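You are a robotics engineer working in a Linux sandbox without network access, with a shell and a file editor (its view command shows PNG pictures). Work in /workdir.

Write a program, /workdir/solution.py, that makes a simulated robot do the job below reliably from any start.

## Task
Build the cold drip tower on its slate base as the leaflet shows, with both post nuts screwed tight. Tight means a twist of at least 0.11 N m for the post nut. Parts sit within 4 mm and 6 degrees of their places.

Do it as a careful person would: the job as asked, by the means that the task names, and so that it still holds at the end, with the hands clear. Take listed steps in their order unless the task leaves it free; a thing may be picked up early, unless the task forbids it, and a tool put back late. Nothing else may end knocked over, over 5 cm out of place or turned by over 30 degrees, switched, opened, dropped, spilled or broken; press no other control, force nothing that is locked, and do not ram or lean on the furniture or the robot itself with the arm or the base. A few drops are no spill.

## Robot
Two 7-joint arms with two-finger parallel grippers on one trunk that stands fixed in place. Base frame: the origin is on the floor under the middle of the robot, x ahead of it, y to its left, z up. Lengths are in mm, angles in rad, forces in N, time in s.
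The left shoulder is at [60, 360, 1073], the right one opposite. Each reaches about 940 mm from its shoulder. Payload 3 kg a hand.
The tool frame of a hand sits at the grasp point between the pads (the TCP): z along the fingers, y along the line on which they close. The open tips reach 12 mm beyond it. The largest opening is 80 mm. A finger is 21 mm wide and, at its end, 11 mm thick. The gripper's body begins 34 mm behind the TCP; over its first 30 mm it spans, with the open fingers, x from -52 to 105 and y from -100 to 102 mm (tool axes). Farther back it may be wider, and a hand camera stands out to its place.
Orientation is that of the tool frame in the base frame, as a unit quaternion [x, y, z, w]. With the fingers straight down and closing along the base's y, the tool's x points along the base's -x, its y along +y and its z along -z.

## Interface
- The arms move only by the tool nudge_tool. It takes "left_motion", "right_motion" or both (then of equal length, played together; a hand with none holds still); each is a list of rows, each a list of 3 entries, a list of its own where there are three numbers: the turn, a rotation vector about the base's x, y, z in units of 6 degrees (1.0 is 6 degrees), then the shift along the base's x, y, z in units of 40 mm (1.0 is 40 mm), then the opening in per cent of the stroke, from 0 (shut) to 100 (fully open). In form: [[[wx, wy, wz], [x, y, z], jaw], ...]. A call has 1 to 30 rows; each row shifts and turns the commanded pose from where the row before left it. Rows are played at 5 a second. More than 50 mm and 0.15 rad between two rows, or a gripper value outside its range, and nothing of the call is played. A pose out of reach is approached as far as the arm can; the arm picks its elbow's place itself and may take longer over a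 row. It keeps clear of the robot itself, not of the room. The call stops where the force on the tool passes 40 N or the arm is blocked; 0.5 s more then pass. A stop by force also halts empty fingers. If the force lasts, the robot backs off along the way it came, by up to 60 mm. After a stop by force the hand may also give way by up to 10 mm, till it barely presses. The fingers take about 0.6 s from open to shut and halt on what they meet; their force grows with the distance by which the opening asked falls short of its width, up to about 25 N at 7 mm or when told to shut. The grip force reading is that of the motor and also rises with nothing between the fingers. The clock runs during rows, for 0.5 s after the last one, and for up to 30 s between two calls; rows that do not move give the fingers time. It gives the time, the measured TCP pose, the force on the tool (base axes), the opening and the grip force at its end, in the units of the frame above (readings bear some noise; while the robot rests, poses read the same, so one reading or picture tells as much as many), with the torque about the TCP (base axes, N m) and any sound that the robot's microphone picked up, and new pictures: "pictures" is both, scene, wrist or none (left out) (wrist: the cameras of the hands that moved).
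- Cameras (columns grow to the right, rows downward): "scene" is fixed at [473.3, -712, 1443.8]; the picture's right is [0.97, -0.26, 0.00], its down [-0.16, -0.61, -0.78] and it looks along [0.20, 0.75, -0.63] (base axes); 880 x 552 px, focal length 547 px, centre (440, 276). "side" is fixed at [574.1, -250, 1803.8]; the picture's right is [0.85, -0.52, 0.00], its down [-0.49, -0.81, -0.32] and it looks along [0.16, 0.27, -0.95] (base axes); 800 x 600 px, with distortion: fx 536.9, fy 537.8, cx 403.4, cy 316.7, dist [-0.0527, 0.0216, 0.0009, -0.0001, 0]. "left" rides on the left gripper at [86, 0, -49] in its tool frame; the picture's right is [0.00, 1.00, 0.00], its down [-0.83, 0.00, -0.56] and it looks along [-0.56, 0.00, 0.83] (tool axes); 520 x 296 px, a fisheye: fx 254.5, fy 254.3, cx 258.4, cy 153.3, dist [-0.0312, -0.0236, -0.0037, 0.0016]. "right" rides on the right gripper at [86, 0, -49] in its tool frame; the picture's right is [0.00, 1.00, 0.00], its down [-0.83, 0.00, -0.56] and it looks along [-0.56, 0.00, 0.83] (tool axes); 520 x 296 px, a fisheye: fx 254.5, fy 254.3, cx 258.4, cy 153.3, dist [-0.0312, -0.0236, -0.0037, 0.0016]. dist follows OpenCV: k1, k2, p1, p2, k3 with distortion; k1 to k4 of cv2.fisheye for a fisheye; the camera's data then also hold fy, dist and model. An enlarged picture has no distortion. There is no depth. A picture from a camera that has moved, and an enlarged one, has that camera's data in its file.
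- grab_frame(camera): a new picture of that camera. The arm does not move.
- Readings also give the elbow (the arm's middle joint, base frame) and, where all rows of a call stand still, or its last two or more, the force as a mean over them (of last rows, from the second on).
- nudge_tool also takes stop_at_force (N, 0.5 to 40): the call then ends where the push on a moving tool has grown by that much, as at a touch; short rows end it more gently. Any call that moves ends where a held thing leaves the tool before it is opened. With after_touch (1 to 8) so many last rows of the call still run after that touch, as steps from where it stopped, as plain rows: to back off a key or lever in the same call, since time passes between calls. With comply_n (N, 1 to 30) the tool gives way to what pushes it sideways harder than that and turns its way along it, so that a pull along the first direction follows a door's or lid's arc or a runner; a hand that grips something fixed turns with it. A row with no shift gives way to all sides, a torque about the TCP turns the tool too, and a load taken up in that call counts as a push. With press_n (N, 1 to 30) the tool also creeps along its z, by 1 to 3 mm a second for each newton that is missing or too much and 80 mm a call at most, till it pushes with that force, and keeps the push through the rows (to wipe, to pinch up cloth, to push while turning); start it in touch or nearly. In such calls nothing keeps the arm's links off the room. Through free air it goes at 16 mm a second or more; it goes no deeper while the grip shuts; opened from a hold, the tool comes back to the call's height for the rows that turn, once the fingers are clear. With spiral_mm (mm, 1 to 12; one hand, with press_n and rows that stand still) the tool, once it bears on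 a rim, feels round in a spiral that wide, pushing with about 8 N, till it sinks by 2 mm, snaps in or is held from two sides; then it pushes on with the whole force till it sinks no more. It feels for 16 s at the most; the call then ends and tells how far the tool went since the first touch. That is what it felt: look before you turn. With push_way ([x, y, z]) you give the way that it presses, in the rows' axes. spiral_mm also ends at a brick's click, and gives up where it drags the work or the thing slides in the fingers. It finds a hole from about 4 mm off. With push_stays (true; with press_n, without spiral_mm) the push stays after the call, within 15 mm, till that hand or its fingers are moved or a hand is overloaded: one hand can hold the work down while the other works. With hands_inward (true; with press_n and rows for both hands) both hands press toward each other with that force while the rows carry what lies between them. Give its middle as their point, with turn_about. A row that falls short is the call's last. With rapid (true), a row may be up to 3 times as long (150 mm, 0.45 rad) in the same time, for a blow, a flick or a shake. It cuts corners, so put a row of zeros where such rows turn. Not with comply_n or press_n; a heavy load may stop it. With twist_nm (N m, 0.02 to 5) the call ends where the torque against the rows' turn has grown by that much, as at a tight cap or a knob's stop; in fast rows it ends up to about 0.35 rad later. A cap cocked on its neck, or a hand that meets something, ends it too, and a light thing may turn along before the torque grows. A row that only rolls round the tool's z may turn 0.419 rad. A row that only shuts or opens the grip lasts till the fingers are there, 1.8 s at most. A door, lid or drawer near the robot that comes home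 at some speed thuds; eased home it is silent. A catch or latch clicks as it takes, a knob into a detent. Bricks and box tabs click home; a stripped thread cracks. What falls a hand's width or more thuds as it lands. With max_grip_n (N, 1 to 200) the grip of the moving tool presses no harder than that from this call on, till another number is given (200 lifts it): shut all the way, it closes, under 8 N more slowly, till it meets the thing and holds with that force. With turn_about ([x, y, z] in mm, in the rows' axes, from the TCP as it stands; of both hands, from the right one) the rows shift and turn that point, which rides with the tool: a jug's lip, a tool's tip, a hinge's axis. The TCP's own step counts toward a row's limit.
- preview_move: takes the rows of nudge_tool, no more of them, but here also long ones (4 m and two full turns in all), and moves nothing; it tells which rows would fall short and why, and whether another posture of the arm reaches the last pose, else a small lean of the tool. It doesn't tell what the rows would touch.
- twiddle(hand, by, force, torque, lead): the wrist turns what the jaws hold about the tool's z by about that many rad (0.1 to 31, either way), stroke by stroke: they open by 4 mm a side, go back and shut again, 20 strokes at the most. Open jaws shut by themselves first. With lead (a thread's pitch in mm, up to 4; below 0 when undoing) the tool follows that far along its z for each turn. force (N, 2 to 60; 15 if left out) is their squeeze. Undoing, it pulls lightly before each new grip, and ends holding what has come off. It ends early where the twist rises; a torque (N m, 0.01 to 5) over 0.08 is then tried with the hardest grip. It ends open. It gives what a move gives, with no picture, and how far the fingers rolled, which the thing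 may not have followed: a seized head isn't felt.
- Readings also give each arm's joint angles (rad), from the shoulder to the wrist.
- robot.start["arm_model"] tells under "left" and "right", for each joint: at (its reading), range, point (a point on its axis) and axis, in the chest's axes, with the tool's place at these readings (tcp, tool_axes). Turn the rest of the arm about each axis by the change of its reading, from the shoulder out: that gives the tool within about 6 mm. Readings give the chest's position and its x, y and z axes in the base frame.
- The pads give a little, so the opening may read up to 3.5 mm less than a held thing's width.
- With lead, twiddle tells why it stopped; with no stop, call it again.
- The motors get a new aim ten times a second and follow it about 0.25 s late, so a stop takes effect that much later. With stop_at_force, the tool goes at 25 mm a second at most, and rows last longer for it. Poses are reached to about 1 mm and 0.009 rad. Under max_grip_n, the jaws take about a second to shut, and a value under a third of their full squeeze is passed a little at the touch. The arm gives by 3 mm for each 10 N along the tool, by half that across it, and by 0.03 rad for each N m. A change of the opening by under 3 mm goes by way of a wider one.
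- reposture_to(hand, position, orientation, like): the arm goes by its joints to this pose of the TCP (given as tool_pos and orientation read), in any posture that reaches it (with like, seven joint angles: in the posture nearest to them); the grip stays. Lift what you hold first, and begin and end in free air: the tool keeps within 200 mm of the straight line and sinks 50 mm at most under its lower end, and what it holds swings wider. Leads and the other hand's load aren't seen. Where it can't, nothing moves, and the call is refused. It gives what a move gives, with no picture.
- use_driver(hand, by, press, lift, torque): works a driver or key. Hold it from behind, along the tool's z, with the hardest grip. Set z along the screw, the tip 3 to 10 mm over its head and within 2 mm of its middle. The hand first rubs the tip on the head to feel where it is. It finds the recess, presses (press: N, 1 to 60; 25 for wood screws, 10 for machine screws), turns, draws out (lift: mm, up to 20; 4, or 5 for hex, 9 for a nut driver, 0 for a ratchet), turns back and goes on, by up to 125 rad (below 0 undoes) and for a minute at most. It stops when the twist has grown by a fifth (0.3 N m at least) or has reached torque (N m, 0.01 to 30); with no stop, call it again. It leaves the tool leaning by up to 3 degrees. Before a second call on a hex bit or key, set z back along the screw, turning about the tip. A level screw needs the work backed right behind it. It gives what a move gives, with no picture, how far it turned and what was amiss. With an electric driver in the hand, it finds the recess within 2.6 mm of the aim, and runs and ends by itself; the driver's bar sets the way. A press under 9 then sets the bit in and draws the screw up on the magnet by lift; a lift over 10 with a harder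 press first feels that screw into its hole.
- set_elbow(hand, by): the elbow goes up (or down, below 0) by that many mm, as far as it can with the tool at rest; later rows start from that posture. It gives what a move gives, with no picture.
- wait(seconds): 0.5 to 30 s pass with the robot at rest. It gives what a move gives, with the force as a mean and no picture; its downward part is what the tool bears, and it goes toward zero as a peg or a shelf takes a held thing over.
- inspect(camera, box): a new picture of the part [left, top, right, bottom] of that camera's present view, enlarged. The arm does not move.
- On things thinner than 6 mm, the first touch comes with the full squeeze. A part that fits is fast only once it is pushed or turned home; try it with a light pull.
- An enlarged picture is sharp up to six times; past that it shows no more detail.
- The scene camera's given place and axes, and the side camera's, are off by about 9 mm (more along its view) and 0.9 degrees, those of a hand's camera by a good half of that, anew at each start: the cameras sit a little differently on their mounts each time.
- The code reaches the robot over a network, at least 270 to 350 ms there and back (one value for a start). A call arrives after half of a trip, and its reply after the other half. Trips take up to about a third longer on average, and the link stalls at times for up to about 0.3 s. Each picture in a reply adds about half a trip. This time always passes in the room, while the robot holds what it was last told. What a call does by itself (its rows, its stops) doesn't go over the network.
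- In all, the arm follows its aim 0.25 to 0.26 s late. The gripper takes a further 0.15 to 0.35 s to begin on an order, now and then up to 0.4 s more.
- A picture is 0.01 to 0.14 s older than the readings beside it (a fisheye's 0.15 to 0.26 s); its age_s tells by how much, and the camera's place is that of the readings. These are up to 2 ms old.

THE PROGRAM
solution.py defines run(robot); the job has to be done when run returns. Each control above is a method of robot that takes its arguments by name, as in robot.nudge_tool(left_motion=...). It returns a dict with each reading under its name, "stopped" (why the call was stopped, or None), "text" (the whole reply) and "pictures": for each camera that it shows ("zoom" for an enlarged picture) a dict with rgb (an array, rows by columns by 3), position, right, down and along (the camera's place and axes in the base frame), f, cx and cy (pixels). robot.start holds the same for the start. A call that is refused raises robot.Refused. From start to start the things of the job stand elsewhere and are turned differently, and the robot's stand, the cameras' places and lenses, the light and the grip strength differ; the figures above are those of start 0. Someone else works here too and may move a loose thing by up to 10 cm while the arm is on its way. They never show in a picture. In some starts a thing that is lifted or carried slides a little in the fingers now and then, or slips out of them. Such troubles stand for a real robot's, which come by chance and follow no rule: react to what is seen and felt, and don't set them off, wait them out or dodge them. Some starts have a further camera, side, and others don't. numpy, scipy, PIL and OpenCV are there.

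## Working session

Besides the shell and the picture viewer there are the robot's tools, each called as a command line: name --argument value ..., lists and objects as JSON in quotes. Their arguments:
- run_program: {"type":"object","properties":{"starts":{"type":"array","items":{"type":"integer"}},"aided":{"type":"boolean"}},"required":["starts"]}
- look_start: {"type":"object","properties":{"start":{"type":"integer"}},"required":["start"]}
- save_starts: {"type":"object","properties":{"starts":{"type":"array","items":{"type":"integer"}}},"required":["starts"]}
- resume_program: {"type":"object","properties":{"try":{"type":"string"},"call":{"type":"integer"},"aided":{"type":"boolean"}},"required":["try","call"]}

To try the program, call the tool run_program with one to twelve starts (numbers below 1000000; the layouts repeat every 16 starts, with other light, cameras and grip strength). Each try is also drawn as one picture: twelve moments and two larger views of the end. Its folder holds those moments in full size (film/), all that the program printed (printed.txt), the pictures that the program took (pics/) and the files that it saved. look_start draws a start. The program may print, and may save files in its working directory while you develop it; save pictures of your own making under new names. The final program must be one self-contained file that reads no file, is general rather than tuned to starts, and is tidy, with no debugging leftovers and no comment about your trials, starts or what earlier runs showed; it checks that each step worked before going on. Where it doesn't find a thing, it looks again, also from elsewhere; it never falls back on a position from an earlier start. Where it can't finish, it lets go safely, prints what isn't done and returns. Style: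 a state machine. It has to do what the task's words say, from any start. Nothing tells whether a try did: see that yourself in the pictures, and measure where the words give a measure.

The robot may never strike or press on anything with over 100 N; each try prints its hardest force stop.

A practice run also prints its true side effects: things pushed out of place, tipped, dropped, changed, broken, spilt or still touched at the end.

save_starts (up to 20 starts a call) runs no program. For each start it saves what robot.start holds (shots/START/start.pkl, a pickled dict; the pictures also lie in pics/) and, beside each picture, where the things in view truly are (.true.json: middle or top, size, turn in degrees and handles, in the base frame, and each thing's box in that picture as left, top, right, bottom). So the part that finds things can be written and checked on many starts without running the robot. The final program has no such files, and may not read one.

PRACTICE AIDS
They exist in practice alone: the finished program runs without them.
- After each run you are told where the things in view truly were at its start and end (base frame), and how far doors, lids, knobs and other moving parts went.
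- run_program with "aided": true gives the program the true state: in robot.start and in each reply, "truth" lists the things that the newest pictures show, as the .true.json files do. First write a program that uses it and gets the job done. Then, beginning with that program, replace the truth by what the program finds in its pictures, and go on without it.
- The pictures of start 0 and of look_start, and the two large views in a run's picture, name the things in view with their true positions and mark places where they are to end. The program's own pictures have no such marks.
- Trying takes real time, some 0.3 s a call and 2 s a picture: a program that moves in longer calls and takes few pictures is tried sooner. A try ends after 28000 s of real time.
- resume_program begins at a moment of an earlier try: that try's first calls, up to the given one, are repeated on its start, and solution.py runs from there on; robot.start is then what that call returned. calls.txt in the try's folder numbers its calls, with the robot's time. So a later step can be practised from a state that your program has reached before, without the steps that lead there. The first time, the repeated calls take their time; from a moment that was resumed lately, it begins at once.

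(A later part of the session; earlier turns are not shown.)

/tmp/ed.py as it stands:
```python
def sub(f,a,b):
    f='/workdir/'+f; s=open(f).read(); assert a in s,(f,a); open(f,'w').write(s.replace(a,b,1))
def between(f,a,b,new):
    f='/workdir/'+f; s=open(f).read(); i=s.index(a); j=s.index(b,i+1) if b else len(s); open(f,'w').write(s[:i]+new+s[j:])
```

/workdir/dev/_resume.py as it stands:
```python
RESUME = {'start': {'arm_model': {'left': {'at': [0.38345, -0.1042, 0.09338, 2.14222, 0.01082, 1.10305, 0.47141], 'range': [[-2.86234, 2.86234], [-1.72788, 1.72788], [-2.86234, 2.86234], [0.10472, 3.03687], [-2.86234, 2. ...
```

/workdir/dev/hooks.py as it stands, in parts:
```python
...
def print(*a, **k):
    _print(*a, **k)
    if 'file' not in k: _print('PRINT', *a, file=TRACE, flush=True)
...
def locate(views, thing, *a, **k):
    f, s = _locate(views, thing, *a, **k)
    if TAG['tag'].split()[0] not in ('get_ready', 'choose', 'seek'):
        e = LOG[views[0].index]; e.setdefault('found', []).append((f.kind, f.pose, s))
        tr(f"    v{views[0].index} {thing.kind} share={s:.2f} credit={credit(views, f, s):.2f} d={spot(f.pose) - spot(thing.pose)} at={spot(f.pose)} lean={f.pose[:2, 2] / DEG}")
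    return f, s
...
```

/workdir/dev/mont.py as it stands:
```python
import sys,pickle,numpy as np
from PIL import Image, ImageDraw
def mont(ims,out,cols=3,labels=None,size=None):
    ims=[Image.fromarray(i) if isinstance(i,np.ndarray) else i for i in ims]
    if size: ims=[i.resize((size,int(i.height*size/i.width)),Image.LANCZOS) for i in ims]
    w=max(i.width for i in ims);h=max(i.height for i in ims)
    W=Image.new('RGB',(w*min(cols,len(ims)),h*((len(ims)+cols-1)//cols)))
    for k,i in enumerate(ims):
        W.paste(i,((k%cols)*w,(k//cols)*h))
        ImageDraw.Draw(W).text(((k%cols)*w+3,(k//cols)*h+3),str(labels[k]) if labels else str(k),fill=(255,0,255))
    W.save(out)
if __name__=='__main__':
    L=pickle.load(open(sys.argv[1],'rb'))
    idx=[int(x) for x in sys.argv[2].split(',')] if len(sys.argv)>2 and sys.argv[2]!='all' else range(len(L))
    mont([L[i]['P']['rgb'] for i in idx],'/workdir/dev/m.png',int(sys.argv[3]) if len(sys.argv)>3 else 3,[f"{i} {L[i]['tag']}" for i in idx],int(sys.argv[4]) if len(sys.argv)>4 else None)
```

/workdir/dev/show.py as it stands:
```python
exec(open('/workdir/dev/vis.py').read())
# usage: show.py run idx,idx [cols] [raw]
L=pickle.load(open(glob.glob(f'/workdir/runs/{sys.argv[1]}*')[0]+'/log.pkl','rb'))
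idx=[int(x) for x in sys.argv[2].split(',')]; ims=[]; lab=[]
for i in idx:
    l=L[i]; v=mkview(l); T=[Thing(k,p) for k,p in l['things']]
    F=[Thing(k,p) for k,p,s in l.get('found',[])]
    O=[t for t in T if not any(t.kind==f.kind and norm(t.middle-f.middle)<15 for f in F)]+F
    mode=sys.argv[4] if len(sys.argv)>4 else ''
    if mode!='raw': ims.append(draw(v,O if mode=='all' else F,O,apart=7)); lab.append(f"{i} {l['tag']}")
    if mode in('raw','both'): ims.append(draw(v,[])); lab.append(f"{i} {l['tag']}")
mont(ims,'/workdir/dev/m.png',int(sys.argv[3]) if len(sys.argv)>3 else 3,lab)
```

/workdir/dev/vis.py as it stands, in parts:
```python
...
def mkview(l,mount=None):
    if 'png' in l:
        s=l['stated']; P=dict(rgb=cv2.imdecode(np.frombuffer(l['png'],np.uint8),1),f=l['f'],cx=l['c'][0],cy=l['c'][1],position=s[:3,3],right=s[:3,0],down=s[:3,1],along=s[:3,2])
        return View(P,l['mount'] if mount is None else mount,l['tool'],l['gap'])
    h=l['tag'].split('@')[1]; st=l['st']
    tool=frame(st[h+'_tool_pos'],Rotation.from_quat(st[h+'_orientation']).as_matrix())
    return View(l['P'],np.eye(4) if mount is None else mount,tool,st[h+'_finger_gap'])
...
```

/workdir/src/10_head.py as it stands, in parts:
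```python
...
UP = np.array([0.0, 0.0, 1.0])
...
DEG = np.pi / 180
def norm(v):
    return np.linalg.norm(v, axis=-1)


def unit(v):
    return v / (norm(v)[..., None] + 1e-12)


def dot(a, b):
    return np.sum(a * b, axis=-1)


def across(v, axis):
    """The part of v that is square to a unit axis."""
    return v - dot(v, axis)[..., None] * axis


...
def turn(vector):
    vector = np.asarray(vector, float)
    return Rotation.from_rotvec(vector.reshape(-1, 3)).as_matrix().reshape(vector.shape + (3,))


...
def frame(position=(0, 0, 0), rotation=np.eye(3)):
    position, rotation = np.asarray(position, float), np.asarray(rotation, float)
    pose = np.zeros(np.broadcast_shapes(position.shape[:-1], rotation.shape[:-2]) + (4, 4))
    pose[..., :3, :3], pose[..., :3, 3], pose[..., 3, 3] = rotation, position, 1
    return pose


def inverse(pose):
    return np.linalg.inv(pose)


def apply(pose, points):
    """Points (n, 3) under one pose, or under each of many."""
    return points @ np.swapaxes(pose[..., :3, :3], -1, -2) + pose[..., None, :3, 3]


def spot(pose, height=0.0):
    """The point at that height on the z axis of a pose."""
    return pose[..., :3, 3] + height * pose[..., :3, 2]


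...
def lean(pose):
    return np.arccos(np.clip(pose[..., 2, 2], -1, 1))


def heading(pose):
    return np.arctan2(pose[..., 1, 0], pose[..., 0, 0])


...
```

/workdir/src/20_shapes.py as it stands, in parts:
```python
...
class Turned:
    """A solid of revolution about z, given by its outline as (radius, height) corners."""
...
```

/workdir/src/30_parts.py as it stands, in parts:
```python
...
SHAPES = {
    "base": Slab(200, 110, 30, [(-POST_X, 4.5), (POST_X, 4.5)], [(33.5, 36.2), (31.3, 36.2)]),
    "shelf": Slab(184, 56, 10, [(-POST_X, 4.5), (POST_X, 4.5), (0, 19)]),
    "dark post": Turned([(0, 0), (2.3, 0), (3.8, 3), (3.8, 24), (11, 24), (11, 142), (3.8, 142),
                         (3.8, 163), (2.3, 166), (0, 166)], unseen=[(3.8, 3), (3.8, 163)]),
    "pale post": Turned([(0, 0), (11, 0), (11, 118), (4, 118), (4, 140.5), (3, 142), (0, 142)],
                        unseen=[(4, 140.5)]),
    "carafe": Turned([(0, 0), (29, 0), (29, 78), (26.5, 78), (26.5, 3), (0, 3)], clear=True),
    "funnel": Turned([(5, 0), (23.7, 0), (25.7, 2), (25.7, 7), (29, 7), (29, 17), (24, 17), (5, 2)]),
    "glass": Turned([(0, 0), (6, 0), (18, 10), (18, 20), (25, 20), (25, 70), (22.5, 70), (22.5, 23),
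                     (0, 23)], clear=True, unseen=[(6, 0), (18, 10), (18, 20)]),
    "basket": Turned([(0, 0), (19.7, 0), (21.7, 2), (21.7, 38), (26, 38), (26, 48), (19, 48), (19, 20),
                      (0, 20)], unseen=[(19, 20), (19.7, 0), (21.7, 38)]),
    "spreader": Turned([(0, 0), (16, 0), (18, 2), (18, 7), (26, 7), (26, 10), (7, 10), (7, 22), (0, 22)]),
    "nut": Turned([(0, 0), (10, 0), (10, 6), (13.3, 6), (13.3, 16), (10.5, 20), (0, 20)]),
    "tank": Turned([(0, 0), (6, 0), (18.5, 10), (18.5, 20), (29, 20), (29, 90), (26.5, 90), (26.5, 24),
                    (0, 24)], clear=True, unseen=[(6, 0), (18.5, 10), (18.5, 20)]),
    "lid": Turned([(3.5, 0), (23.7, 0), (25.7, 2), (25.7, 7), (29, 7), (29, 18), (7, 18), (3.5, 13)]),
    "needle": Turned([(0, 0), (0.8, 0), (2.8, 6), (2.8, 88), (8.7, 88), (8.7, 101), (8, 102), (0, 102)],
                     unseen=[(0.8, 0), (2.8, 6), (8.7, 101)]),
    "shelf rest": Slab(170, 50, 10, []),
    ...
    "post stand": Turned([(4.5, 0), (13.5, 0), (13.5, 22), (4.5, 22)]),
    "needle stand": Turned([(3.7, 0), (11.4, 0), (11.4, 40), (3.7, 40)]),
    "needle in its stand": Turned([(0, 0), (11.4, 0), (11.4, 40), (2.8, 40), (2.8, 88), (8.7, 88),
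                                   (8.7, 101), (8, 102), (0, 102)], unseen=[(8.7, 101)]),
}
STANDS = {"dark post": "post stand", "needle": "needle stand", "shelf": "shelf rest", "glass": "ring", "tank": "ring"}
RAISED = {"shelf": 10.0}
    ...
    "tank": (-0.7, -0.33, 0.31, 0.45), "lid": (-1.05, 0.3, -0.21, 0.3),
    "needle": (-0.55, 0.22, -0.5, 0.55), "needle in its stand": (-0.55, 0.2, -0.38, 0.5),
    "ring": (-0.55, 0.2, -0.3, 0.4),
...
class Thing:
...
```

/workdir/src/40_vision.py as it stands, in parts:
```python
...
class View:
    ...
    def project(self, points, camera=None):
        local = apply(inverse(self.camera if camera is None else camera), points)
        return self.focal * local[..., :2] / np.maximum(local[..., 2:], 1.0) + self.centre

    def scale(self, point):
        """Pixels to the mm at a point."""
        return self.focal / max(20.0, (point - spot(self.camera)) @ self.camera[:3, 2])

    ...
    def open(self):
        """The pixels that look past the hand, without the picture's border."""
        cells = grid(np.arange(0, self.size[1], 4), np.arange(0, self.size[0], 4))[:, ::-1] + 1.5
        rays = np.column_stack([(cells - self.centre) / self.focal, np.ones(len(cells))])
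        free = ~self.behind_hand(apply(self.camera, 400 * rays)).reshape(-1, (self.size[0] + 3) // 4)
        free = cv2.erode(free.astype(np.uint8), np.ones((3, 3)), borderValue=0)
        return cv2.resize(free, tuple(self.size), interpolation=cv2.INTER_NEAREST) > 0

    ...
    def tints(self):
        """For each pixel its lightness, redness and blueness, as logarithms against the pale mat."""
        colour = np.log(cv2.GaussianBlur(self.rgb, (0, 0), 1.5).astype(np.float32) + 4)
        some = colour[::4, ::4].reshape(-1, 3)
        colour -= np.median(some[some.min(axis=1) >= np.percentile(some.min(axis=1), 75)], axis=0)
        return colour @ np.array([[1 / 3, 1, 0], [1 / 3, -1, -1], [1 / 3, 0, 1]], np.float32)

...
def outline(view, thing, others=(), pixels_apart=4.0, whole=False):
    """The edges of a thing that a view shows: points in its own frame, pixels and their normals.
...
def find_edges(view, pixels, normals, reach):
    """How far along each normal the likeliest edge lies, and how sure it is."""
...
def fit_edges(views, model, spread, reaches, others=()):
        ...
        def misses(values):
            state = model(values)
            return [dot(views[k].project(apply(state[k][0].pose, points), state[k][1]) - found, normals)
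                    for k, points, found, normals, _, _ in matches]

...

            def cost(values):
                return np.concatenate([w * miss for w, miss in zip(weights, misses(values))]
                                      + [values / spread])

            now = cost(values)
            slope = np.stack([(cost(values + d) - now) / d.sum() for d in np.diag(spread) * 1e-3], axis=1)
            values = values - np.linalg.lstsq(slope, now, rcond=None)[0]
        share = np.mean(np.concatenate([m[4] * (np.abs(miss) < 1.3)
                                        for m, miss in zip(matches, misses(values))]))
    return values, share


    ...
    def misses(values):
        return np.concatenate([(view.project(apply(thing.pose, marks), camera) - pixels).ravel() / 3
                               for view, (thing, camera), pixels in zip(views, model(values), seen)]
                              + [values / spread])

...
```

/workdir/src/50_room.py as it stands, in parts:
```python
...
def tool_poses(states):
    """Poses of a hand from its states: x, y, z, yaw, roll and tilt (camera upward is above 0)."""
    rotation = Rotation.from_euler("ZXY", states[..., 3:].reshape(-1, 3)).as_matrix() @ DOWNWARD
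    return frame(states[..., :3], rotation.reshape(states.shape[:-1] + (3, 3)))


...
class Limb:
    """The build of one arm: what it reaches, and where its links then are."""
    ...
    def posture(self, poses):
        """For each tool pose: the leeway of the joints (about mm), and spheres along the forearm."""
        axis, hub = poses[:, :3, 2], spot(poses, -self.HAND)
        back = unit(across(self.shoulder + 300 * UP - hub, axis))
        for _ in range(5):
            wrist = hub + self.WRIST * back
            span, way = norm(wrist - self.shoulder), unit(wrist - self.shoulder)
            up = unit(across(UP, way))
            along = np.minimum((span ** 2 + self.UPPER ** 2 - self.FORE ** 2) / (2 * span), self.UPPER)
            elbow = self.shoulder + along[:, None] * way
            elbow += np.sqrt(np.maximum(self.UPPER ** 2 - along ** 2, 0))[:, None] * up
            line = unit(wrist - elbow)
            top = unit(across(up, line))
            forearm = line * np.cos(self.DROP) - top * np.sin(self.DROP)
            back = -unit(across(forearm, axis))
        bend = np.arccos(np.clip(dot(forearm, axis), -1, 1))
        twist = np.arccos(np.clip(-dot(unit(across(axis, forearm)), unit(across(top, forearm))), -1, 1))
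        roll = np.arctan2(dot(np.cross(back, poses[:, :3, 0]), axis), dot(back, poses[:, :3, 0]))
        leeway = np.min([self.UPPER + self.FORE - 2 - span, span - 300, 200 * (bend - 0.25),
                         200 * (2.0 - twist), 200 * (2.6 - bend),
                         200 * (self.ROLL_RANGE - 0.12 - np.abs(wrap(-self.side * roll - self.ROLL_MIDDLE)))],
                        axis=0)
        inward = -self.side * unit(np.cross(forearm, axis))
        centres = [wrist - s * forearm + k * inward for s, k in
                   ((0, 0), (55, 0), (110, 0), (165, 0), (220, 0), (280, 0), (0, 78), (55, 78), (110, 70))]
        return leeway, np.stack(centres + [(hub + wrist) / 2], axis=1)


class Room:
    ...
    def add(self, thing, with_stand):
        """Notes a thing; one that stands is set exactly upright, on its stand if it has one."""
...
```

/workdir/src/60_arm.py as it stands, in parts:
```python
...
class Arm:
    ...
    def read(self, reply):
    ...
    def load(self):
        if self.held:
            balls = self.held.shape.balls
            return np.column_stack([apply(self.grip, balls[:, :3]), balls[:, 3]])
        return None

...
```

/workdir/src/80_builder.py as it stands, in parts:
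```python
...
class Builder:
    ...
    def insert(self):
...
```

```bash
cd /workdir
cat > dev/t_dim2.py <<'EOF'
exec(open('/workdir/dev/vis.py').read())
obs={}
for d in sorted(glob.glob('/workdir/runs/015*')):
    L=pickle.load(open(d+'/log.pkl','rb')); inst=0
    for i,l in enumerate(L):
        st,*k=l['tag'].split(' ',1)
        if st in('approach','grasp') and l.get('found'):
            kind,pose,share=l['found'][-1]
            if st=='approach': inst+=1
            if share<0.3 or lean(pose)>3*DEG or kind=='shelf': continue
            others=[Thing(a,p) for a,p in l['things'] if not(a==kind and norm(spot(p)-spot(pose))<15)]
            fl=spot(l['things'][0][1])[2]; z=fl if spot(pose)[2]>fl-4 else fl-8
            obs.setdefault(kind,[]).append(((d,inst,l['held'] is not None),l,frame([*spot(pose)[:2],z],turn(heading(pose)*UP)),others))
for kind in sys.argv[1:] or obs:
    O=obs[kind]; S=SHAPES[kind]; out=S.outline.copy(); unseen=[k for k,c in enumerate(out) if c[0]>0 and not any((c==r).all() for r in S.rims)]
    R=np.unique(out[:,0]); Z=np.unique(out[:,1]); ri=np.searchsorted(R,out[:,0]); zi=np.searchsorted(Z,out[:,1]); R0,Z0=R.copy(),Z.copy()
    keys=list(dict.fromkeys(o[0] for o in O)); X={k:[o for o in O if o[0]==k][-1][2].copy() for k in keys}
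    V=[mkview(o[1]) for o in O]; n=len(R)+len(Z)+2*len(keys)
    for reach in (1.5,1.2,1.0,0.8,0.6,0.5,0.4,0.4):
        out=np.column_stack([R[ri],Z[zi]]); ol=[tuple(c) for c in out]; SHAPES[kind]=Turned(ol,S.clear,[ol[k] for k in unseen])
        A=[];b=[];sh=[]
        for o,v in zip(O,V):
            T=Thing(kind,X[o[0]]); pts,pix,nr=outline(v,T,o[3])
            if len(pts)<8: continue
            win=max(1.5,reach*v.scale(T.middle)); off,sure=find_edges(v,pix,nr,win)
            w=np.sqrt(sure/(1+(off/max(.6,.3*win))**2))/3; sh.append(np.mean(sure*(abs(off)<1.3)))
            rad=unit(pts*[1,1,0]); rz=np.column_stack([norm(pts[:,:2]),pts[:,2]])
            def J(dv): return dot(v.project(apply(T.pose,pts+.01*dv))-pix,nr)/.01
            jr,jz=J(rad),J(UP); M=np.zeros((len(pts),n))
            a,c=out[:-1],out[1:]; t=np.clip(dot(rz[:,None]-a,c-a)/dot(c-a,c-a),0,1); seg=norm(a+t[...,None]*(c-a)-rz[:,None]).argmin(1); t=t[np.arange(len(pts)),seg]
            for e,wt in((seg,1-t),(seg+1,t)):
                np.add.at(M,(np.arange(len(pts)),ri[e]),wt*jr); np.add.at(M,(np.arange(len(pts)),len(R)+zi[e]),wt*jz)
            k=len(R)+len(Z)+2*keys.index(o[0]); M[:,k]=J(T.pose[0,:3]); M[:,k+1]=J(T.pose[1,:3])
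            A.append(M*w[:,None]); b.append(off*w)
        pr=np.concatenate([np.where(R0==0,1e3,1),np.where(Z0==0,1e3,1),np.full(2*len(keys),.1)])
        A=np.vstack(A+[np.diag(pr)]); b=np.concatenate(b+[pr*np.concatenate([R0-R,Z0-Z,np.zeros(2*len(keys))])])
        x=np.linalg.lstsq(A,b,rcond=None)[0]; sd=np.sqrt(np.diag(np.linalg.inv(A.T@A)))
        R=R+x[:len(R)]; Z=Z+x[len(R):len(R)+len(Z)]; R[0]=R0[0] if R0[0]==0 else R[0]; Z[0]=0
        for j,k in enumerate(keys): X[k][:2,3]+=x[len(R)+len(Z)+2*j:][:2]
    print(kind,len(O),'share',round(np.mean(sh),2))
    print('  R',' '.join(f'{a:g}>{c:.2f}({s:.2f})' for a,c,s in zip(R0,R,sd) if a)); print('  Z',' '.join(f'{a:g}>{c:.2f}({s:.2f})' for a,c,s in zip(Z0,Z,sd[len(R):]) if a))
EOF
time python3 dev/t_dim2.py
```

```text
carafe 12 share 0.74
  R 26.5>26.50(0.02) 29>29.00(0.02)
  Z 3>5.00(0.10) 78>78.06(0.03)
dark post 24 share 0.87
  R 2.3>1.79(0.12) 3.8>3.87(0.03) 11>10.90(0.02)
  Z 3>3.00(1.00) 24>24.48(0.34) 142>142.27(0.09) 163>163.00(1.00) 166>166.37(0.17)
funnel 12 share 0.83
  R 5>5.04(0.04) 23.7>23.89(0.07) 24>23.94(0.02) 25.7>25.46(0.07) 29>28.97(0.02)
  Z 2>1.86(0.09) 7>7.19(0.06) 17>17.23(0.04)
glass 12 share 0.73
  R 6>6.00(1.00) 18>18.06(0.07) 22.5>22.45(0.02) 25>24.98(0.02)
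  Z 10>10.00(1.00) 20>20.07(0.07) 23>24.24(0.06) 70>70.28(0.03)
pale post 18 share 0.89
  R 3>2.94(0.08) 4>3.83(0.03) 11>10.86(0.02)
  Z 118>118.28(0.05) 140.5>140.50(0.71) 142>142.32(0.12)
basket 6 share 0.9
  R 19>18.90(0.03) 19.7>19.70(1.00) 21.7>21.63(0.05) 26>26.00(0.03)
  Z 2>4.27(0.17) 20>20.00(1.00) 38>38.24(0.10) 48>48.19(0.07)
spreader 6 share 0.89
  R 7>6.99(0.03) 16>16.65(0.12) 18>16.88(0.24) 26>26.12(0.03)
  Z 2>0.12(0.16) 7>6.76(0.06) 10>9.79(0.05) 22>21.91(0.05)
nut 9 share 0.7
  R 10>10.31(0.06) 10.5>11.08(0.02) 13.3>13.71(0.02)
  Z 6>5.77(0.06) 16>15.77(0.05) 20>19.73(0.04)
tank 3 share 0.77
  R 6>6.00(1.00) 18.5>17.97(0.28) 26.5>26.57(0.08) 29>29.02(0.06)
  Z 10>10.00(1.00) 20>20.31(0.14) 24>24.35(0.13) 90>90.44(0.03)
lid 3 share 0.82
  R 3.5>3.49(0.24) 7>7.06(0.07) 23.7>24.88(0.16) 25.7>26.15(0.17) 29>29.33(0.05)
  Z 2>1.52(0.19) 7>6.51(0.11) 13>13.67(0.20) 18>17.66(0.08)
needle 13 share 0.79
  R 0.8>0.80(1.00) 2.8>2.63(0.03) 8>8.59(0.06) 8.7>8.71(0.07)
  Z 6>6.00(1.00) 88>87.51(0.71) 101>100.87(0.94) 102>102.75(0.61)
real	0m31.006s
user	0m38.155s
sys	0m0.780s
```

```bash
cd /workdir && python3 - <<'EOF'
import json,glob,pickle
T={}
for f in glob.glob('shots/9/pics/*.true.json'):
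    for t in json.load(open(f))['things']: T[t['name']]=t['size']
print(T)
L=pickle.load(open('runs/015_start9/log.pkl','rb'))
print([(i,l['tag']) for i,l in enumerate(L) if 'needle' in l['tag']][:12])
EOF
grep -n "needle" runs/015_start9/trace.txt | head -12 | cut -c1-200
```

```text
{'dark post': [22.0, 22.0, 166.0], 'pale post': [22.0, 22.0, 142.0], 'tower shelf': [184.0, 56.0, 10.0], 'amber carafe': [58.0, 58.0, 78.0], 'carafe funnel': [58.0, 58.0, 17.0], 'brew glass': [50.0, 49.0, 70.0], 'coffee basket': [52.0, 52.0, 48.0], 'copper spreader': [52.0, 52.0, 22.0], 'blue water tank': [58.0, 57.0, 90.0], 'tank lid': [58.0, 58.0, 18.0], 'drip needle': [18.0, 18.0, 102.0], 'post nut': [27.0, 27.0, 20.0]}
[(143, 'approach needle'), (144, 'seek needle'), (145, 'seek needle'), (146, 'approach needle'), (147, 'seek needle'), (148, 'seek needle'), (149, 'approach needle'), (150, 'seek needle'), (151, 'seek needle'), (152, 'approach needle'), (153, 'seek needle'), (154, 'seek needle')]
10:    search needle in its stand up=True n=24805 v17..28 6s [([605, -280, 799], 0.8), ([842, -365, 799], 0.36), ([768, -365, 800], 0.31), ([796, -364, 799], 0.22)]
11:    search needle up=True n=24805 v17..28 6s [([605, -280, 799], 0.8), ([842, -365, 799], 0.36), ([768, -365, 800], 0.31), ([796, -364, 799], 0.22)]
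679:approach needle #419 t=1583.9 cpu=181 right cost=7 step=15 from=[ 604.5 -279.7  799.5] tilt=-12
680:    v143 needle share=0.56 credit=0.29 d=[ 0.4 -2.   0. ] at=[ 604.9 -281.7  748.5] lean=[-0.1 -0. ]
681:seek needle #421 t=1590.0 cpu=181
682:    search needle in its stand up=True n=4083 v144..145 1s [([604, -280, 800], 0.86), ([696, -224, 799], 0.28), ([720, -221, 799], 0.23), ([591, -294, 800], 0.2)]
683:    search needle up=True n=4083 v144..145 1s [([604, -280, 800], 0.86), ([696, -224, 799], 0.28), ([720, -221, 799], 0.23), ([591, -294, 800], 0.2)]
685:choose needle #425 t=1598.9 cpu=183
686:approach needle #425 t=1598.9 cpu=183 right cost=7 step=15 from=[ 604.4 -279.6  799.5] tilt=-12
687:    v146 needle share=0.61 credit=0.30 d=[ 0.4 -2.1 -0. ] at=[ 604.8 -281.7  748.4] lean=[-0. -0.]
688:seek needle #427 t=1605.3 cpu=183
689:    search needle in its stand up=True n=4081 v147..148 1s [([604, -280, 800], 0.85), ([616, -267, 799], 0.25), ([591, -294, 800], 0.21)]
```

```bash
cd /workdir && python3 dev/show.py 015_start9 143,144,145 3 raw && python3 - <<'EOF'
exec(open('/workdir/dev/vis.py').read())
L=pickle.load(open('runs/015_start9/log.pkl','rb'))
for i in (143,144,145):
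    v=mkview(L[i]); T=Thing('needle',frame([604.6,-280.5,748.5]))
    for z in (50,65,80,92,98,101):
        p=np.round(v.project(apply(T.pose,np.array([[0,0,z]])))).astype(int)[0]; print(i,z,v.tints[p[1],p[0]],end=' | ')
    print()
EOF
```

```text
143 50 [-0.95  0.33 -1.01] | 143 65 [-0.71  0.26 -0.92] | 143 80 [-0.8   0.27 -0.94] | 143 92 [-0.93  0.29 -0.97] | 143 98 [-0.74  0.17 -0.7 ] | 143 101 [-0.71  0.16 -0.68] | 
144 50 [-0.89  0.29 -0.56] | 144 65 [-0.77  0.23 -0.43] | 144 80 [-0.74  0.22 -0.67] | 144 92 [-0.86  0.23 -0.84] | 144 98 [-0.88  0.22 -0.84] | 144 101 [-0.88  0.22 -0.84] | 
145 50 [-0.72  0.24 -0.58] | 145 65 [-0.5   0.16 -0.35] | 145 80 [-0.8   0.22 -0.71] | 145 92 [-0.43  0.12 -0.63] | 145 98 [ 0.13 -0.01 -0.36] | 145 101 [ 0.16 -0.03 -0.38] | 
```

View /workdir/dev/m.png

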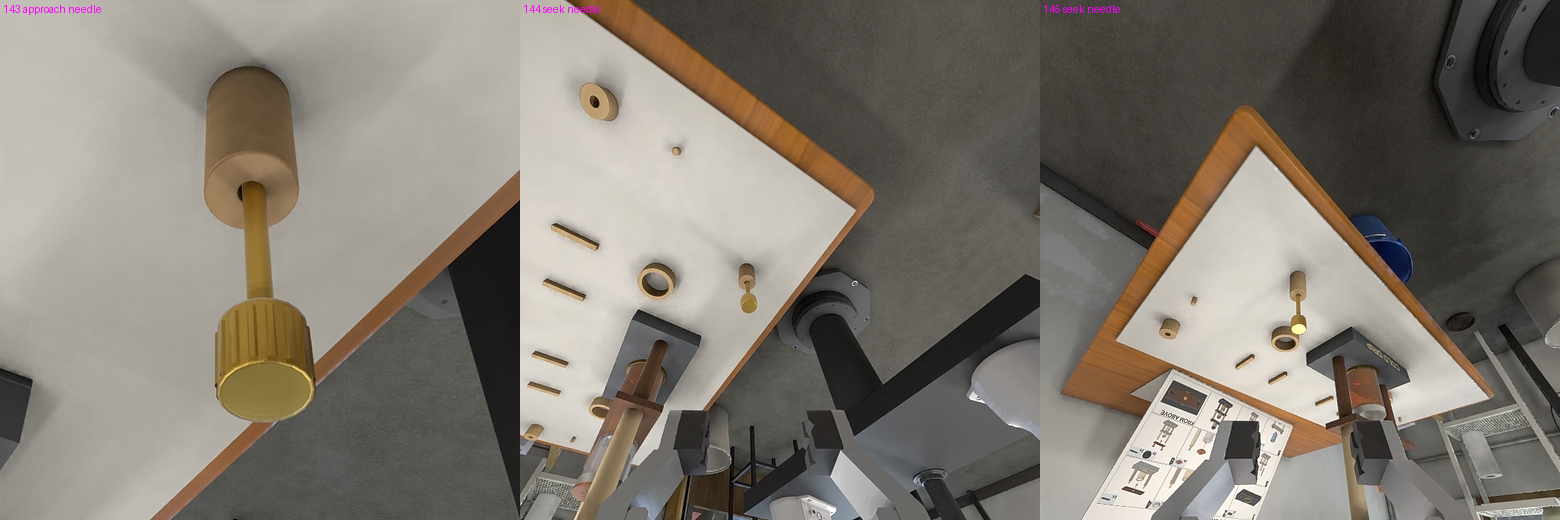

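```bash
cd /workdir && python3 - <<'EOF'
import sys; sys.path.insert(0,'/tmp')
from ed import *
f='src/30_parts.py'
sub(f,'''(26.5, 3), (0, 3)], clear=True),''','''(26.5, 5), (0, 5)], clear=True),''')
sub(f,'''(22.5, 70), (22.5, 23),
                     (0, 23)]''','''(22.5, 70), (22.5, 24),
                     (0, 24)]''')
sub(f,'''[(0, 0), (2.3, 0), (3.8, 3), (3.8, 24), (11, 24), (11, 142), (3.8, 142),
                         (3.8, 163), (2.3, 166), (0, 166)]''','''[(0, 0), (1.9, 0), (3.8, 3), (3.8, 24), (10.9, 24), (10.9, 142), (3.8, 142),
                         (3.8, 163), (1.9, 166), (0, 166)]''')
sub(f,'''[(0, 0), (11, 0), (11, 118), (4, 118), (4, 140.5), (3, 142), (0, 142)],
                        unseen=[(4, 140.5)])''','''[(0, 0), (10.9, 0), (10.9, 118), (3.85, 118), (3.85, 140.5), (3, 142), (0, 142)],
                        unseen=[(3.85, 140.5)])''')
sub(f,'''Turned([(0, 0), (16, 0), (18, 2), (18, 7), (26, 7), (26, 10), (7, 10), (7, 22), (0, 22)]),''','''Turned([(0, 0), (16.5, 0), (18, 2), (18, 6.8), (26.1, 6.8), (26.1, 9.8), (7, 9.8), (7, 21.9),
                        (0, 21.9)], unseen=[(18, 2)]),''')
sub(f,'''[(0, 0), (10, 0), (10, 6), (13.3, 6), (13.3, 16), (10.5, 20), (0, 20)]''','''[(0, 0), (10.3, 0), (10.3, 5.7), (13.7, 5.7), (13.7, 15.7), (11.05, 19.7), (0, 19.7)]''')
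sub(f,'''(6, 0), (18.5, 10), (18.5, 20), (29, 20), (29, 90), (26.5, 90), (26.5, 24),
                    (0, 24)], clear=True, unseen=[(6, 0), (18.5, 10), (18.5, 20)]),''','''(6, 0), (18, 10), (18, 20), (29, 20), (29, 90), (26.5, 90), (26.5, 24),
                    (0, 24)], clear=True, unseen=[(6, 0), (18, 10), (18, 20)]),''')
sub(f,'''[(3.5, 0), (23.7, 0), (25.7, 2), (25.7, 7), (29, 7), (29, 18), (7, 18), (3.5, 13)]''','''[(3.5, 0), (24.2, 0), (25.7, 2), (25.7, 7), (29.1, 7), (29.1, 18), (7, 18), (3.5, 14)]''')
sub(f,'''[(0, 0), (0.8, 0), (2.8, 6), (2.8, 88), (8.7, 88), (8.7, 101), (8, 102), (0, 102)],
                     unseen=[(0.8, 0), (2.8, 6), (8.7, 101)]),''','''[(0, 0), (0.8, 0), (2.6, 6), (2.6, 88), (8.8, 88), (8.8, 102), (0, 102)],
                     unseen=[(0.8, 0), (2.6, 6)]),''')
sub(f,'''(11.4, 40), (2.8, 40), (2.8, 88), (8.7, 88),
                                   (8.7, 101), (8, 102), (0, 102)], unseen=[(8.7, 101)]),''','''(11.4, 40), (2.6, 40), (2.6, 88), (8.8, 88),
                                   (8.8, 102), (0, 102)]),''')
sub(f,'''    "needle stand":''','''    "peg": Turned([(0, 0), (4, 0), (4, 14), (0, 14)]),
    "needle stand":''')
sub(f,'''STANDS = {"dark post": "post stand", "needle": "needle stand", "shelf": "shelf rest", "glass": "ring", "tank": "ring"}''','''STANDS = {"dark post": "post stand", "pale post": "peg", "needle": "needle stand", "shelf": "shelf rest",
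          "glass": "ring", "tank": "ring"}''')
sub(f,'''"needle": (-0.55, 0.22, -0.5, 0.55)''','''"needle": (-0.65, 0.22, -0.68, 0.55)''')
EOF
cat > dev/t_gauge.py <<'EOF'
exec(open('/workdir/dev/vis.py').read())
R={}
for d in sorted(glob.glob('/workdir/runs/'+sys.argv[1]+'*')):
    L=pickle.load(open(d+'/log.pkl','rb')); grip=None
    for i,l in enumerate(L):
        st=l['tag'].split()[0]
        if st in('grasp','lift','align') and l['held'] is not None:
            v=mkview(l); T=[Thing(a,p) for a,p in l['things']]; h=T[l['held']]; side=v.tool[:3,1]
            axes=np.column_stack([np.cross(side,unit(across(UP,side))),side,unit(across(UP,side))])
            if st=='grasp':
                fl=spot(T[0].pose)[2]; z=(fl if spot(h.pose)[2]>fl-4 else fl-8)+RAISED.get(h.kind,0); h.pose=frame([*spot(h.pose)[:2],z],turn(heading(h.pose)*UP))
                f,s=locate([v],h,[3,1,0,0,.03,0],[2,1,0,.005,.01,.01],T,spot(v.tool),axes); grip=inverse(v.tool)@f.pose
            h.pose=v.tool@grip
            f,s=locate([v],h,[3,1,6,0,.06,0],[3,1,4,.005,.03,.01],T,spot(v.tool),axes)
            g,s2=locate([v],h,[3,1,0,0,.03,0],[2,1,0,.005,.01,.01],T,spot(v.tool),axes)
            dd=lambda f:np.r_[(spot(f.pose)-spot(h.pose))@axes,(f.pose[:3,2]-h.pose[:3,2])@axes[:,0]/DEG]
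            R.setdefault((h.kind,st),[]).append(np.r_[dd(f),s,dd(g)[[0,1,3]],s2])
for k,r in sorted(R.items()):
    r=np.array(r); print(f'{k[0]:10}{k[1]:6}{len(r):3}','free',r[:,:5].mean(0).round(1),'max',np.abs(r[:,:4]).max(0).round(1),'fixed max',np.abs(r[:,5:8]).max(0).round(1),'minshare',r[:,8].min().round(2))
EOF
python3 dev/t_gauge.py 015; grep -h -A1 "^verify" runs/015*/trace.txt | grep share | awk '{print}' | sed 's/ at=.*lean/ lean/; s/  */ /g' | sort -k2,3 | cut -c1-90 | awk 'NR%2==0'
```

```text
basket    align   4 free [ 0.   0.  -0.   0.   0.9] max [0.3 0.1 0.1 0.1] fixed max [0.1 0.  0.1] minshare 0.84
basket    grasp   2 free [-0.1  0.   0.   0.   0.8] max [0.3 0.  0.1 0.1] fixed max [0. 0. 0.] minshare 0.79
basket    lift    2 free [-0.   0.   0.   0.   0.8] max [0.5 0.1 0.2 0.2] fixed max [0. 0. 0.] minshare 0.76
carafe    align   8 free [ 0.2  0.  -0.1 -0.2  0.7] max [0.8 0.1 0.5 0.8] fixed max [0.9 0.1 0.9] minshare 0.65
carafe    grasp   4 free [ 0.   0.   0.  -0.   0.7] max [0.1 0.  0.2 0.1] fixed max [0. 0. 0.] minshare 0.71
carafe    lift    4 free [ 0.   0.   0.  -0.1  0.7] max [0.2 0.  0.2 0.2] fixed max [0. 0. 0.] minshare 0.69
dark post align  16 free [ 0.3 -0.   0.4 -0.3  0.9] max [0.6 0.7 0.9 0.6] fixed max [0.6 0.7 0.2] minshare 0.77
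dark post grasp   8 free [ 0.   0.   0.1 -0.1  0.9] max [0.1 0.1 0.6 0.3] fixed max [0.1 0.1 0. ] minshare 0.92
dark post lift    8 free [-0.  -0.   0.2 -0.1  1. ] max [0.3 0.1 0.6 0.3] fixed max [0.2 0.1 0.1] minshare 0.94
funnel    align   8 free [-0.5  0.   0.3  0.3  0.8] max [0.9 0.1 0.5 0.5] fixed max [0.1 0.  0.2] minshare 0.73
funnel    grasp   4 free [-0.4  0.   0.3  0.2  0.8] max [0.7 0.1 0.4 0.4] fixed max [0. 0. 0.] minshare 0.75
funnel    lift    4 free [-0.3  0.   0.2  0.2  0.8] max [0.7 0.1 0.4 0.4] fixed max [0. 0. 0.] minshare 0.78
glass     align   8 free [-0.2  0.   0.2 -0.1  0.8] max [0.5 0.1 0.4 0.2] fixed max [0.2 0.1 0.4] minshare 0.72
glass     grasp   4 free [-0.3  0.   0.3 -0.   0.8] max [0.6 0.1 0.4 0.2] fixed max [0. 0. 0.] minshare 0.63
glass     lift    4 free [-0.2  0.1  0.3 -0.1  0.8] max [0.5 0.2 0.4 0.2] fixed max [0.2 0.2 0.1] minshare 0.7
lid       align   2 free [-0.2 -0.   0.1  0.   0.8] max [0.2 0.  0.1 0. ] fixed max [0. 0. 0.] minshare 0.84
lid       grasp   1 free [-0.1 -0.   0.   0.   0.9] max [0.1 0.  0.  0. ] fixed max [0. 0. 0.] minshare 0.87
lid       lift    1 free [-0.2 -0.   0.1  0.   0.9] max [0.2 0.  0.1 0. ] fixed max [0. 0. 0.] minshare 0.85
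nut       align   6 free [-0.4  0.   0.2  0.1  0.9] max [0.7 0.  0.4 0.3] fixed max [0. 0. 0.] minshare 0.81
nut       grasp   3 free [-0.3  0.   0.1  0.1  0.8] max [0.6 0.  0.3 0.3] fixed max [0. 0. 0.] minshare 0.83
nut       lift    3 free [-0.5  0.   0.2  0.2  0.8] max [0.7 0.  0.3 0.3] fixed max [0.1 0.  0.1] minshare 0.76
pale post align  12 free [-0.1  0.1  0.3 -0.2  0.9] max [0.4 0.3 0.6 0.4] fixed max [0.2 0.3 0. ] minshare 0.87
pale post grasp   6 free [-0.  -0.   0.1 -0.1  0.9] max [0.1 0.1 0.3 0.2] fixed max [0. 0. 0.] minshare 0.84
pale post lift    6 free [ 0.1  0.   0.1 -0.1  1. ] max [0.2 0.1 0.4 0.3] fixed max [0.2 0.1 0.1] minshare 0.92
shelf     align  12 free [-0.1  0.1  0.1 -0.1  0.9] max [0.6 0.3 0.4 0.2] fixed max [0.3 0.3 0.3] minshare 0.88
shelf     grasp   6 free [-0.1  0.  -0.   0.   0.9] max [0.6 0.2 0.3 0. ] fixed max [0.  0.2 0. ] minshare 0.83
shelf     lift    6 free [-0.   0.   0.  -0.1  0.9] max [0.5 0.2 0.4 0.1] fixed max [0.3 0.1 0.2] minshare 0.85
spreader  align   4 free [ 0.1  0.   0.1 -0.3  0.9] max [0.3 0.1 0.2 0.6] fixed max [0.4 0.  0.3] minshare 0.8
spreader  grasp   2 free [-0.1  0.   0.1 -0.1  0.9] max [0.3 0.  0.2 0.3] fixed max [0. 0. 0.] minshare 0.81
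spreader  lift    2 free [-0.1  0.   0.2 -0.2  0.9] max [0.2 0.  0.3 0.4] fixed max [0.1 0.  0.1] minshare 0.75
tank      align   2 free [-0.7 -0.   0.4  0.4  0.7] max [0.7 0.  0.4 0.4] fixed max [0.1 0.  0.2] minshare 0.62
tank      grasp   1 free [-1.2 -0.1  0.6  0.7  0.7] max [1.2 0.1 0.6 0.7] fixed max [0.2 0.  0.2] minshare 0.62
tank      lift    1 free [-1.3 -0.1  0.6  0.7  0.7] max [1.3 0.1 0.6 0.7] fixed max [0.1 0.  0.2] minshare 0.58
 v100 basket share=0.88 credit=0.63 d=[ 0.1 0.2 -2. ] lean=[-0.1 -0.2]
 v43 carafe share=0.78 credit=0.49 d=[-0.3 -0.3 -0.3] lean=[-0.2 0.2]
 v44 carafe share=0.79 credit=0.53 d=[-0. -0.1 -0.1] lean=[-0.2 0.2]
 v50 dark post share=0.67 credit=0.49 d=[ 0.9 -2.6 -0.8] lean=[-0.4 1.2]
 v51 dark post share=0.80 credit=0.65 d=[ 0.8 -1.9 -0.5] lean=[-0.2 0.7]
 v58 dark post share=0.67 credit=0.56 d=[ 0.4 1.5 -0.7] lean=[-0.2 -0.8]
 v58 dark post share=0.81 credit=0.71 d=[ 0.8 2.5 -0.8] lean=[-0.4 -1. ]
 v60 funnel share=0.90 credit=0.87 d=[0.3 0.3 0. ] lean=[ 0.1 -0.1]
 v65 funnel share=0.91 credit=0.88 d=[-0.1 -0.5 -0.1] lean=[ 0.2 -0. ]
 v79 glass share=0.80 credit=0.77 d=[ 1. -0.6 -2.2] lean=[-0.3 0.3]
 v79 glass share=0.88 credit=0.85 d=[ 0.5 -0.5 -2.3] lean=[-0.3 0.3]
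 v121 nut share=0.60 credit=0.13 d=[ 1.7 -2. 4.5] lean=[-0. -1.]
 v37 nut share=0.63 credit=0.60 d=[-0.2 0.5 1.4] lean=[-1.3 0.5]
 v86 pale post share=0.85 credit=0.78 d=[ 0.7 -0.3 -1.6] lean=[-0.3 0.4]
 v93 pale post share=0.78 credit=0.66 d=[ 1.9 0.7 -1.6] lean=[-0.5 -0.4]
 v72 shelf share=0.56 credit=0.53 d=[-0.3 0.2 -1.4] lean=[-0.4 0.5]
 v72 shelf share=0.74 credit=0.70 d=[ 0.5 0.9 -1.2] lean=[-0.4 0.4]
 v102 spreader share=0.91 credit=0.29 d=[ 1. 0.4 -1.9] lean=[-0. -0.2]
 v135 tank share=0.37 credit=0.33 d=[ 0.1 -0.8 -0. ] lean=[-0.1 -0.7]
```

```bash
cd /workdir && cat dev/t_plan2.py dev/t_plan.py; python3 - <<'EOF'
import sys; sys.path.insert(0,'/tmp')
from ed import *
f='src/50_room.py'
sub(f,'''        leeway = np.min([self.UPPER + self.FORE - 2 - span, span - 300, 200 * (bend - 0.25),
''','''        outward = dot(elbow - self.shoulder, unit(across(way, UP)))
        leeway = np.min([self.UPPER + self.FORE - 2 - span, outward - 25, 200 * (bend - 0.25),
''')
f='src/40_vision.py'
sub(f,'''        share = np.mean(np.concatenate([m[4] * (np.abs(miss) < 1.3)
                                        for m, miss in zip(matches, misses(values))]))
''','''        hits = np.concatenate([m[4] * (np.abs(miss) < 1.3) for m, miss in zip(matches, misses(values))])
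        share = hits.sum() / max(len(hits), 50)
''')
EOF
python3 - <<'EOF'
exec(open('/workdir/dev/vis.py').read())
l=Limb(np.array([60,360,1073.]))
for p in ([400,480,1080],[600,520,1090],[580,520,1090],[560,520,1090],[545,360,770],[545,360,960],[520,360,1100],[480,200,1066],[500,360,1000],[450,200,1000]):
    print(p,l.posture(tool_poses(np.array([[*p,0,0,0.]])))[0])
EOF
```

```text
exec(open('/workdir/dev/t_plan.py').read().split("if __name__")[0])
for s in map(int,sys.argv[1:]):
    room,arms,loose=world(s); out=[]; t0=time.time(); seated={}; vetted=[]
    for t in loose:
        if t.kind=='shelf': room.things.append(Thing('shelf rest',shifted(t.pose,-10*UP)))
    for a in arms: a.aim=a.tool=a.rest
    while len(seated)<16 and len(out)<26:
        j=next_job(arms,room,seated,vetted)
        if not j: out.append('STUCK'); break
        t=j.thing; g=inverse(t.pose)@j.pick; a=j.arm
        tl=np.degrees(np.arccos(min(1,-g[2,2])))*np.sign(g[2,0]); sh=norm(g[:2,3])
        for b in arms:
            if b is not a and b.aim is not b.rest:
                if b.route(b.rest) is None: out.append('NOREST')
                b.aim=b.rest
        a.gap=a.opening=opening_for(t.kind); r=a.route(drawn_back(j.pick)); 
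        a.tool=j.pick; a.hold(t); a.aim=shifted(j.pick,HOLDS[t.kind][2]*UP); a.gap=HOLDS[t.kind][1]; a.opening=0
        P,C=stance_costs(a,Thing(t.kind,j.target),inverse(a.grip)[None],room.without(t),HOVER+j.entry); p=P[0,C.argmin()]
        r2=a.route(shifted(p,(HOVER+j.entry)*UP)); a.held=None; a.aim=drawn_back(p); a.gap=a.opening=opening_for(t.kind)
        out.append(('' if j.step else '*')+f"{t.kind[:3]}{j.arm.name[0].upper()}{j.cost:.0f}"+(f"t{tl:.0f}" if abs(tl)>1 else '')+(f"s{sh:.0f}" if sh>1 else '')+('' if r is not None else '!R1')+('' if r2 is not None else '!R2'))
        t.pose=j.target
        if j.step: seated[j.step]=t
    print(s,' '.join(out),'%.0fs'%(time.time()-t0),flush=True)
exec(open('/workdir/dev/vis.py').read())
class Fake: pass
def world(s):
    r=Fake(); r.start=pickle.load(open(f'/workdir/shots/{s}/start.pkl','rb')); room=Room(); arms=[Arm(r,n,room) for n in('left','right')]
    room.base=Thing('base',frame([665,Y0[s],748],turn(UP*np.pi/2))); T=truth(s)
    for t in T:
        if s==7 and t.kind=='nut' and t.middle[1]>400: t.pose=resting('nut',turn(UP*np.pi/2)@turn([0,84*DEG,0]),np.array([605.,409]),740)
        if s==4 and t.kind=='basket': R=turn(UP*np.pi/2)@turn([0,22*DEG,0]); t.pose=frame(np.array([831,402,769])-24*R[:,2],R)
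    room.things=[room.base]+T+[Thing('ring',frame([710,Y0[s]+d,748])) for d in(-165,165)]+[Thing(STANDS[t.kind],t.pose) for t in T if t.kind in('needle','dark post')]
    return room,arms,T
if __name__=='__main__':
  for s in map(int,sys.argv[1:]):
    room,arms,loose=world(s); out=[]; t0=time.time()
    for st in LEAFLET:
        tg=nominal(room.base,st); C=[t for t in loose if t.kind==st.kind]
        J=[j for j in(plan(arms,t,tg,st,room.things) for t in C) if j]
        if J:
            j=min(J,key=lambda j:j.cost); t=j.thing; g=inverse(t.pose)@j.pick
            tl=np.degrees(np.arccos(min(1,-g[2,2])))*np.sign(g[2,0]); sh=norm(g[:2,3])
            out.append(f"{st.kind[:3]}{j.arm.name[0].upper()}{j.cost:.0f}"+(f"t{tl:.0f}" if abs(tl)>1 else '')+(f"s{sh:.0f}" if sh>1 else ''))
        else:
            t=C[0]; j=plan(arms,t,None,None,room.things); out.append(f"[{st.kind[:3]} {'stage%.0f'%j.cost if j else 'BLOCKED'}]")
        loose.remove(t); t.pose=tg
    print(s,' '.join(out),'%.0fs'%(time.time()-t0),flush=True)
[400, 480, 1080] [-133.85]
[600, 520, 1090] [67.66]
[580, 520, 1090] [49.66]
[560, 520, 1090] [31.51]
[545, 360, 770] [6.7]
[545, 360, 960] [49.35]
[520, 360, 1100] [-34.76]
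[480, 200, 1066] [-35.45]
[500, 360, 1000] [-15.42]
[450, 200, 1000] [-33.86]
```

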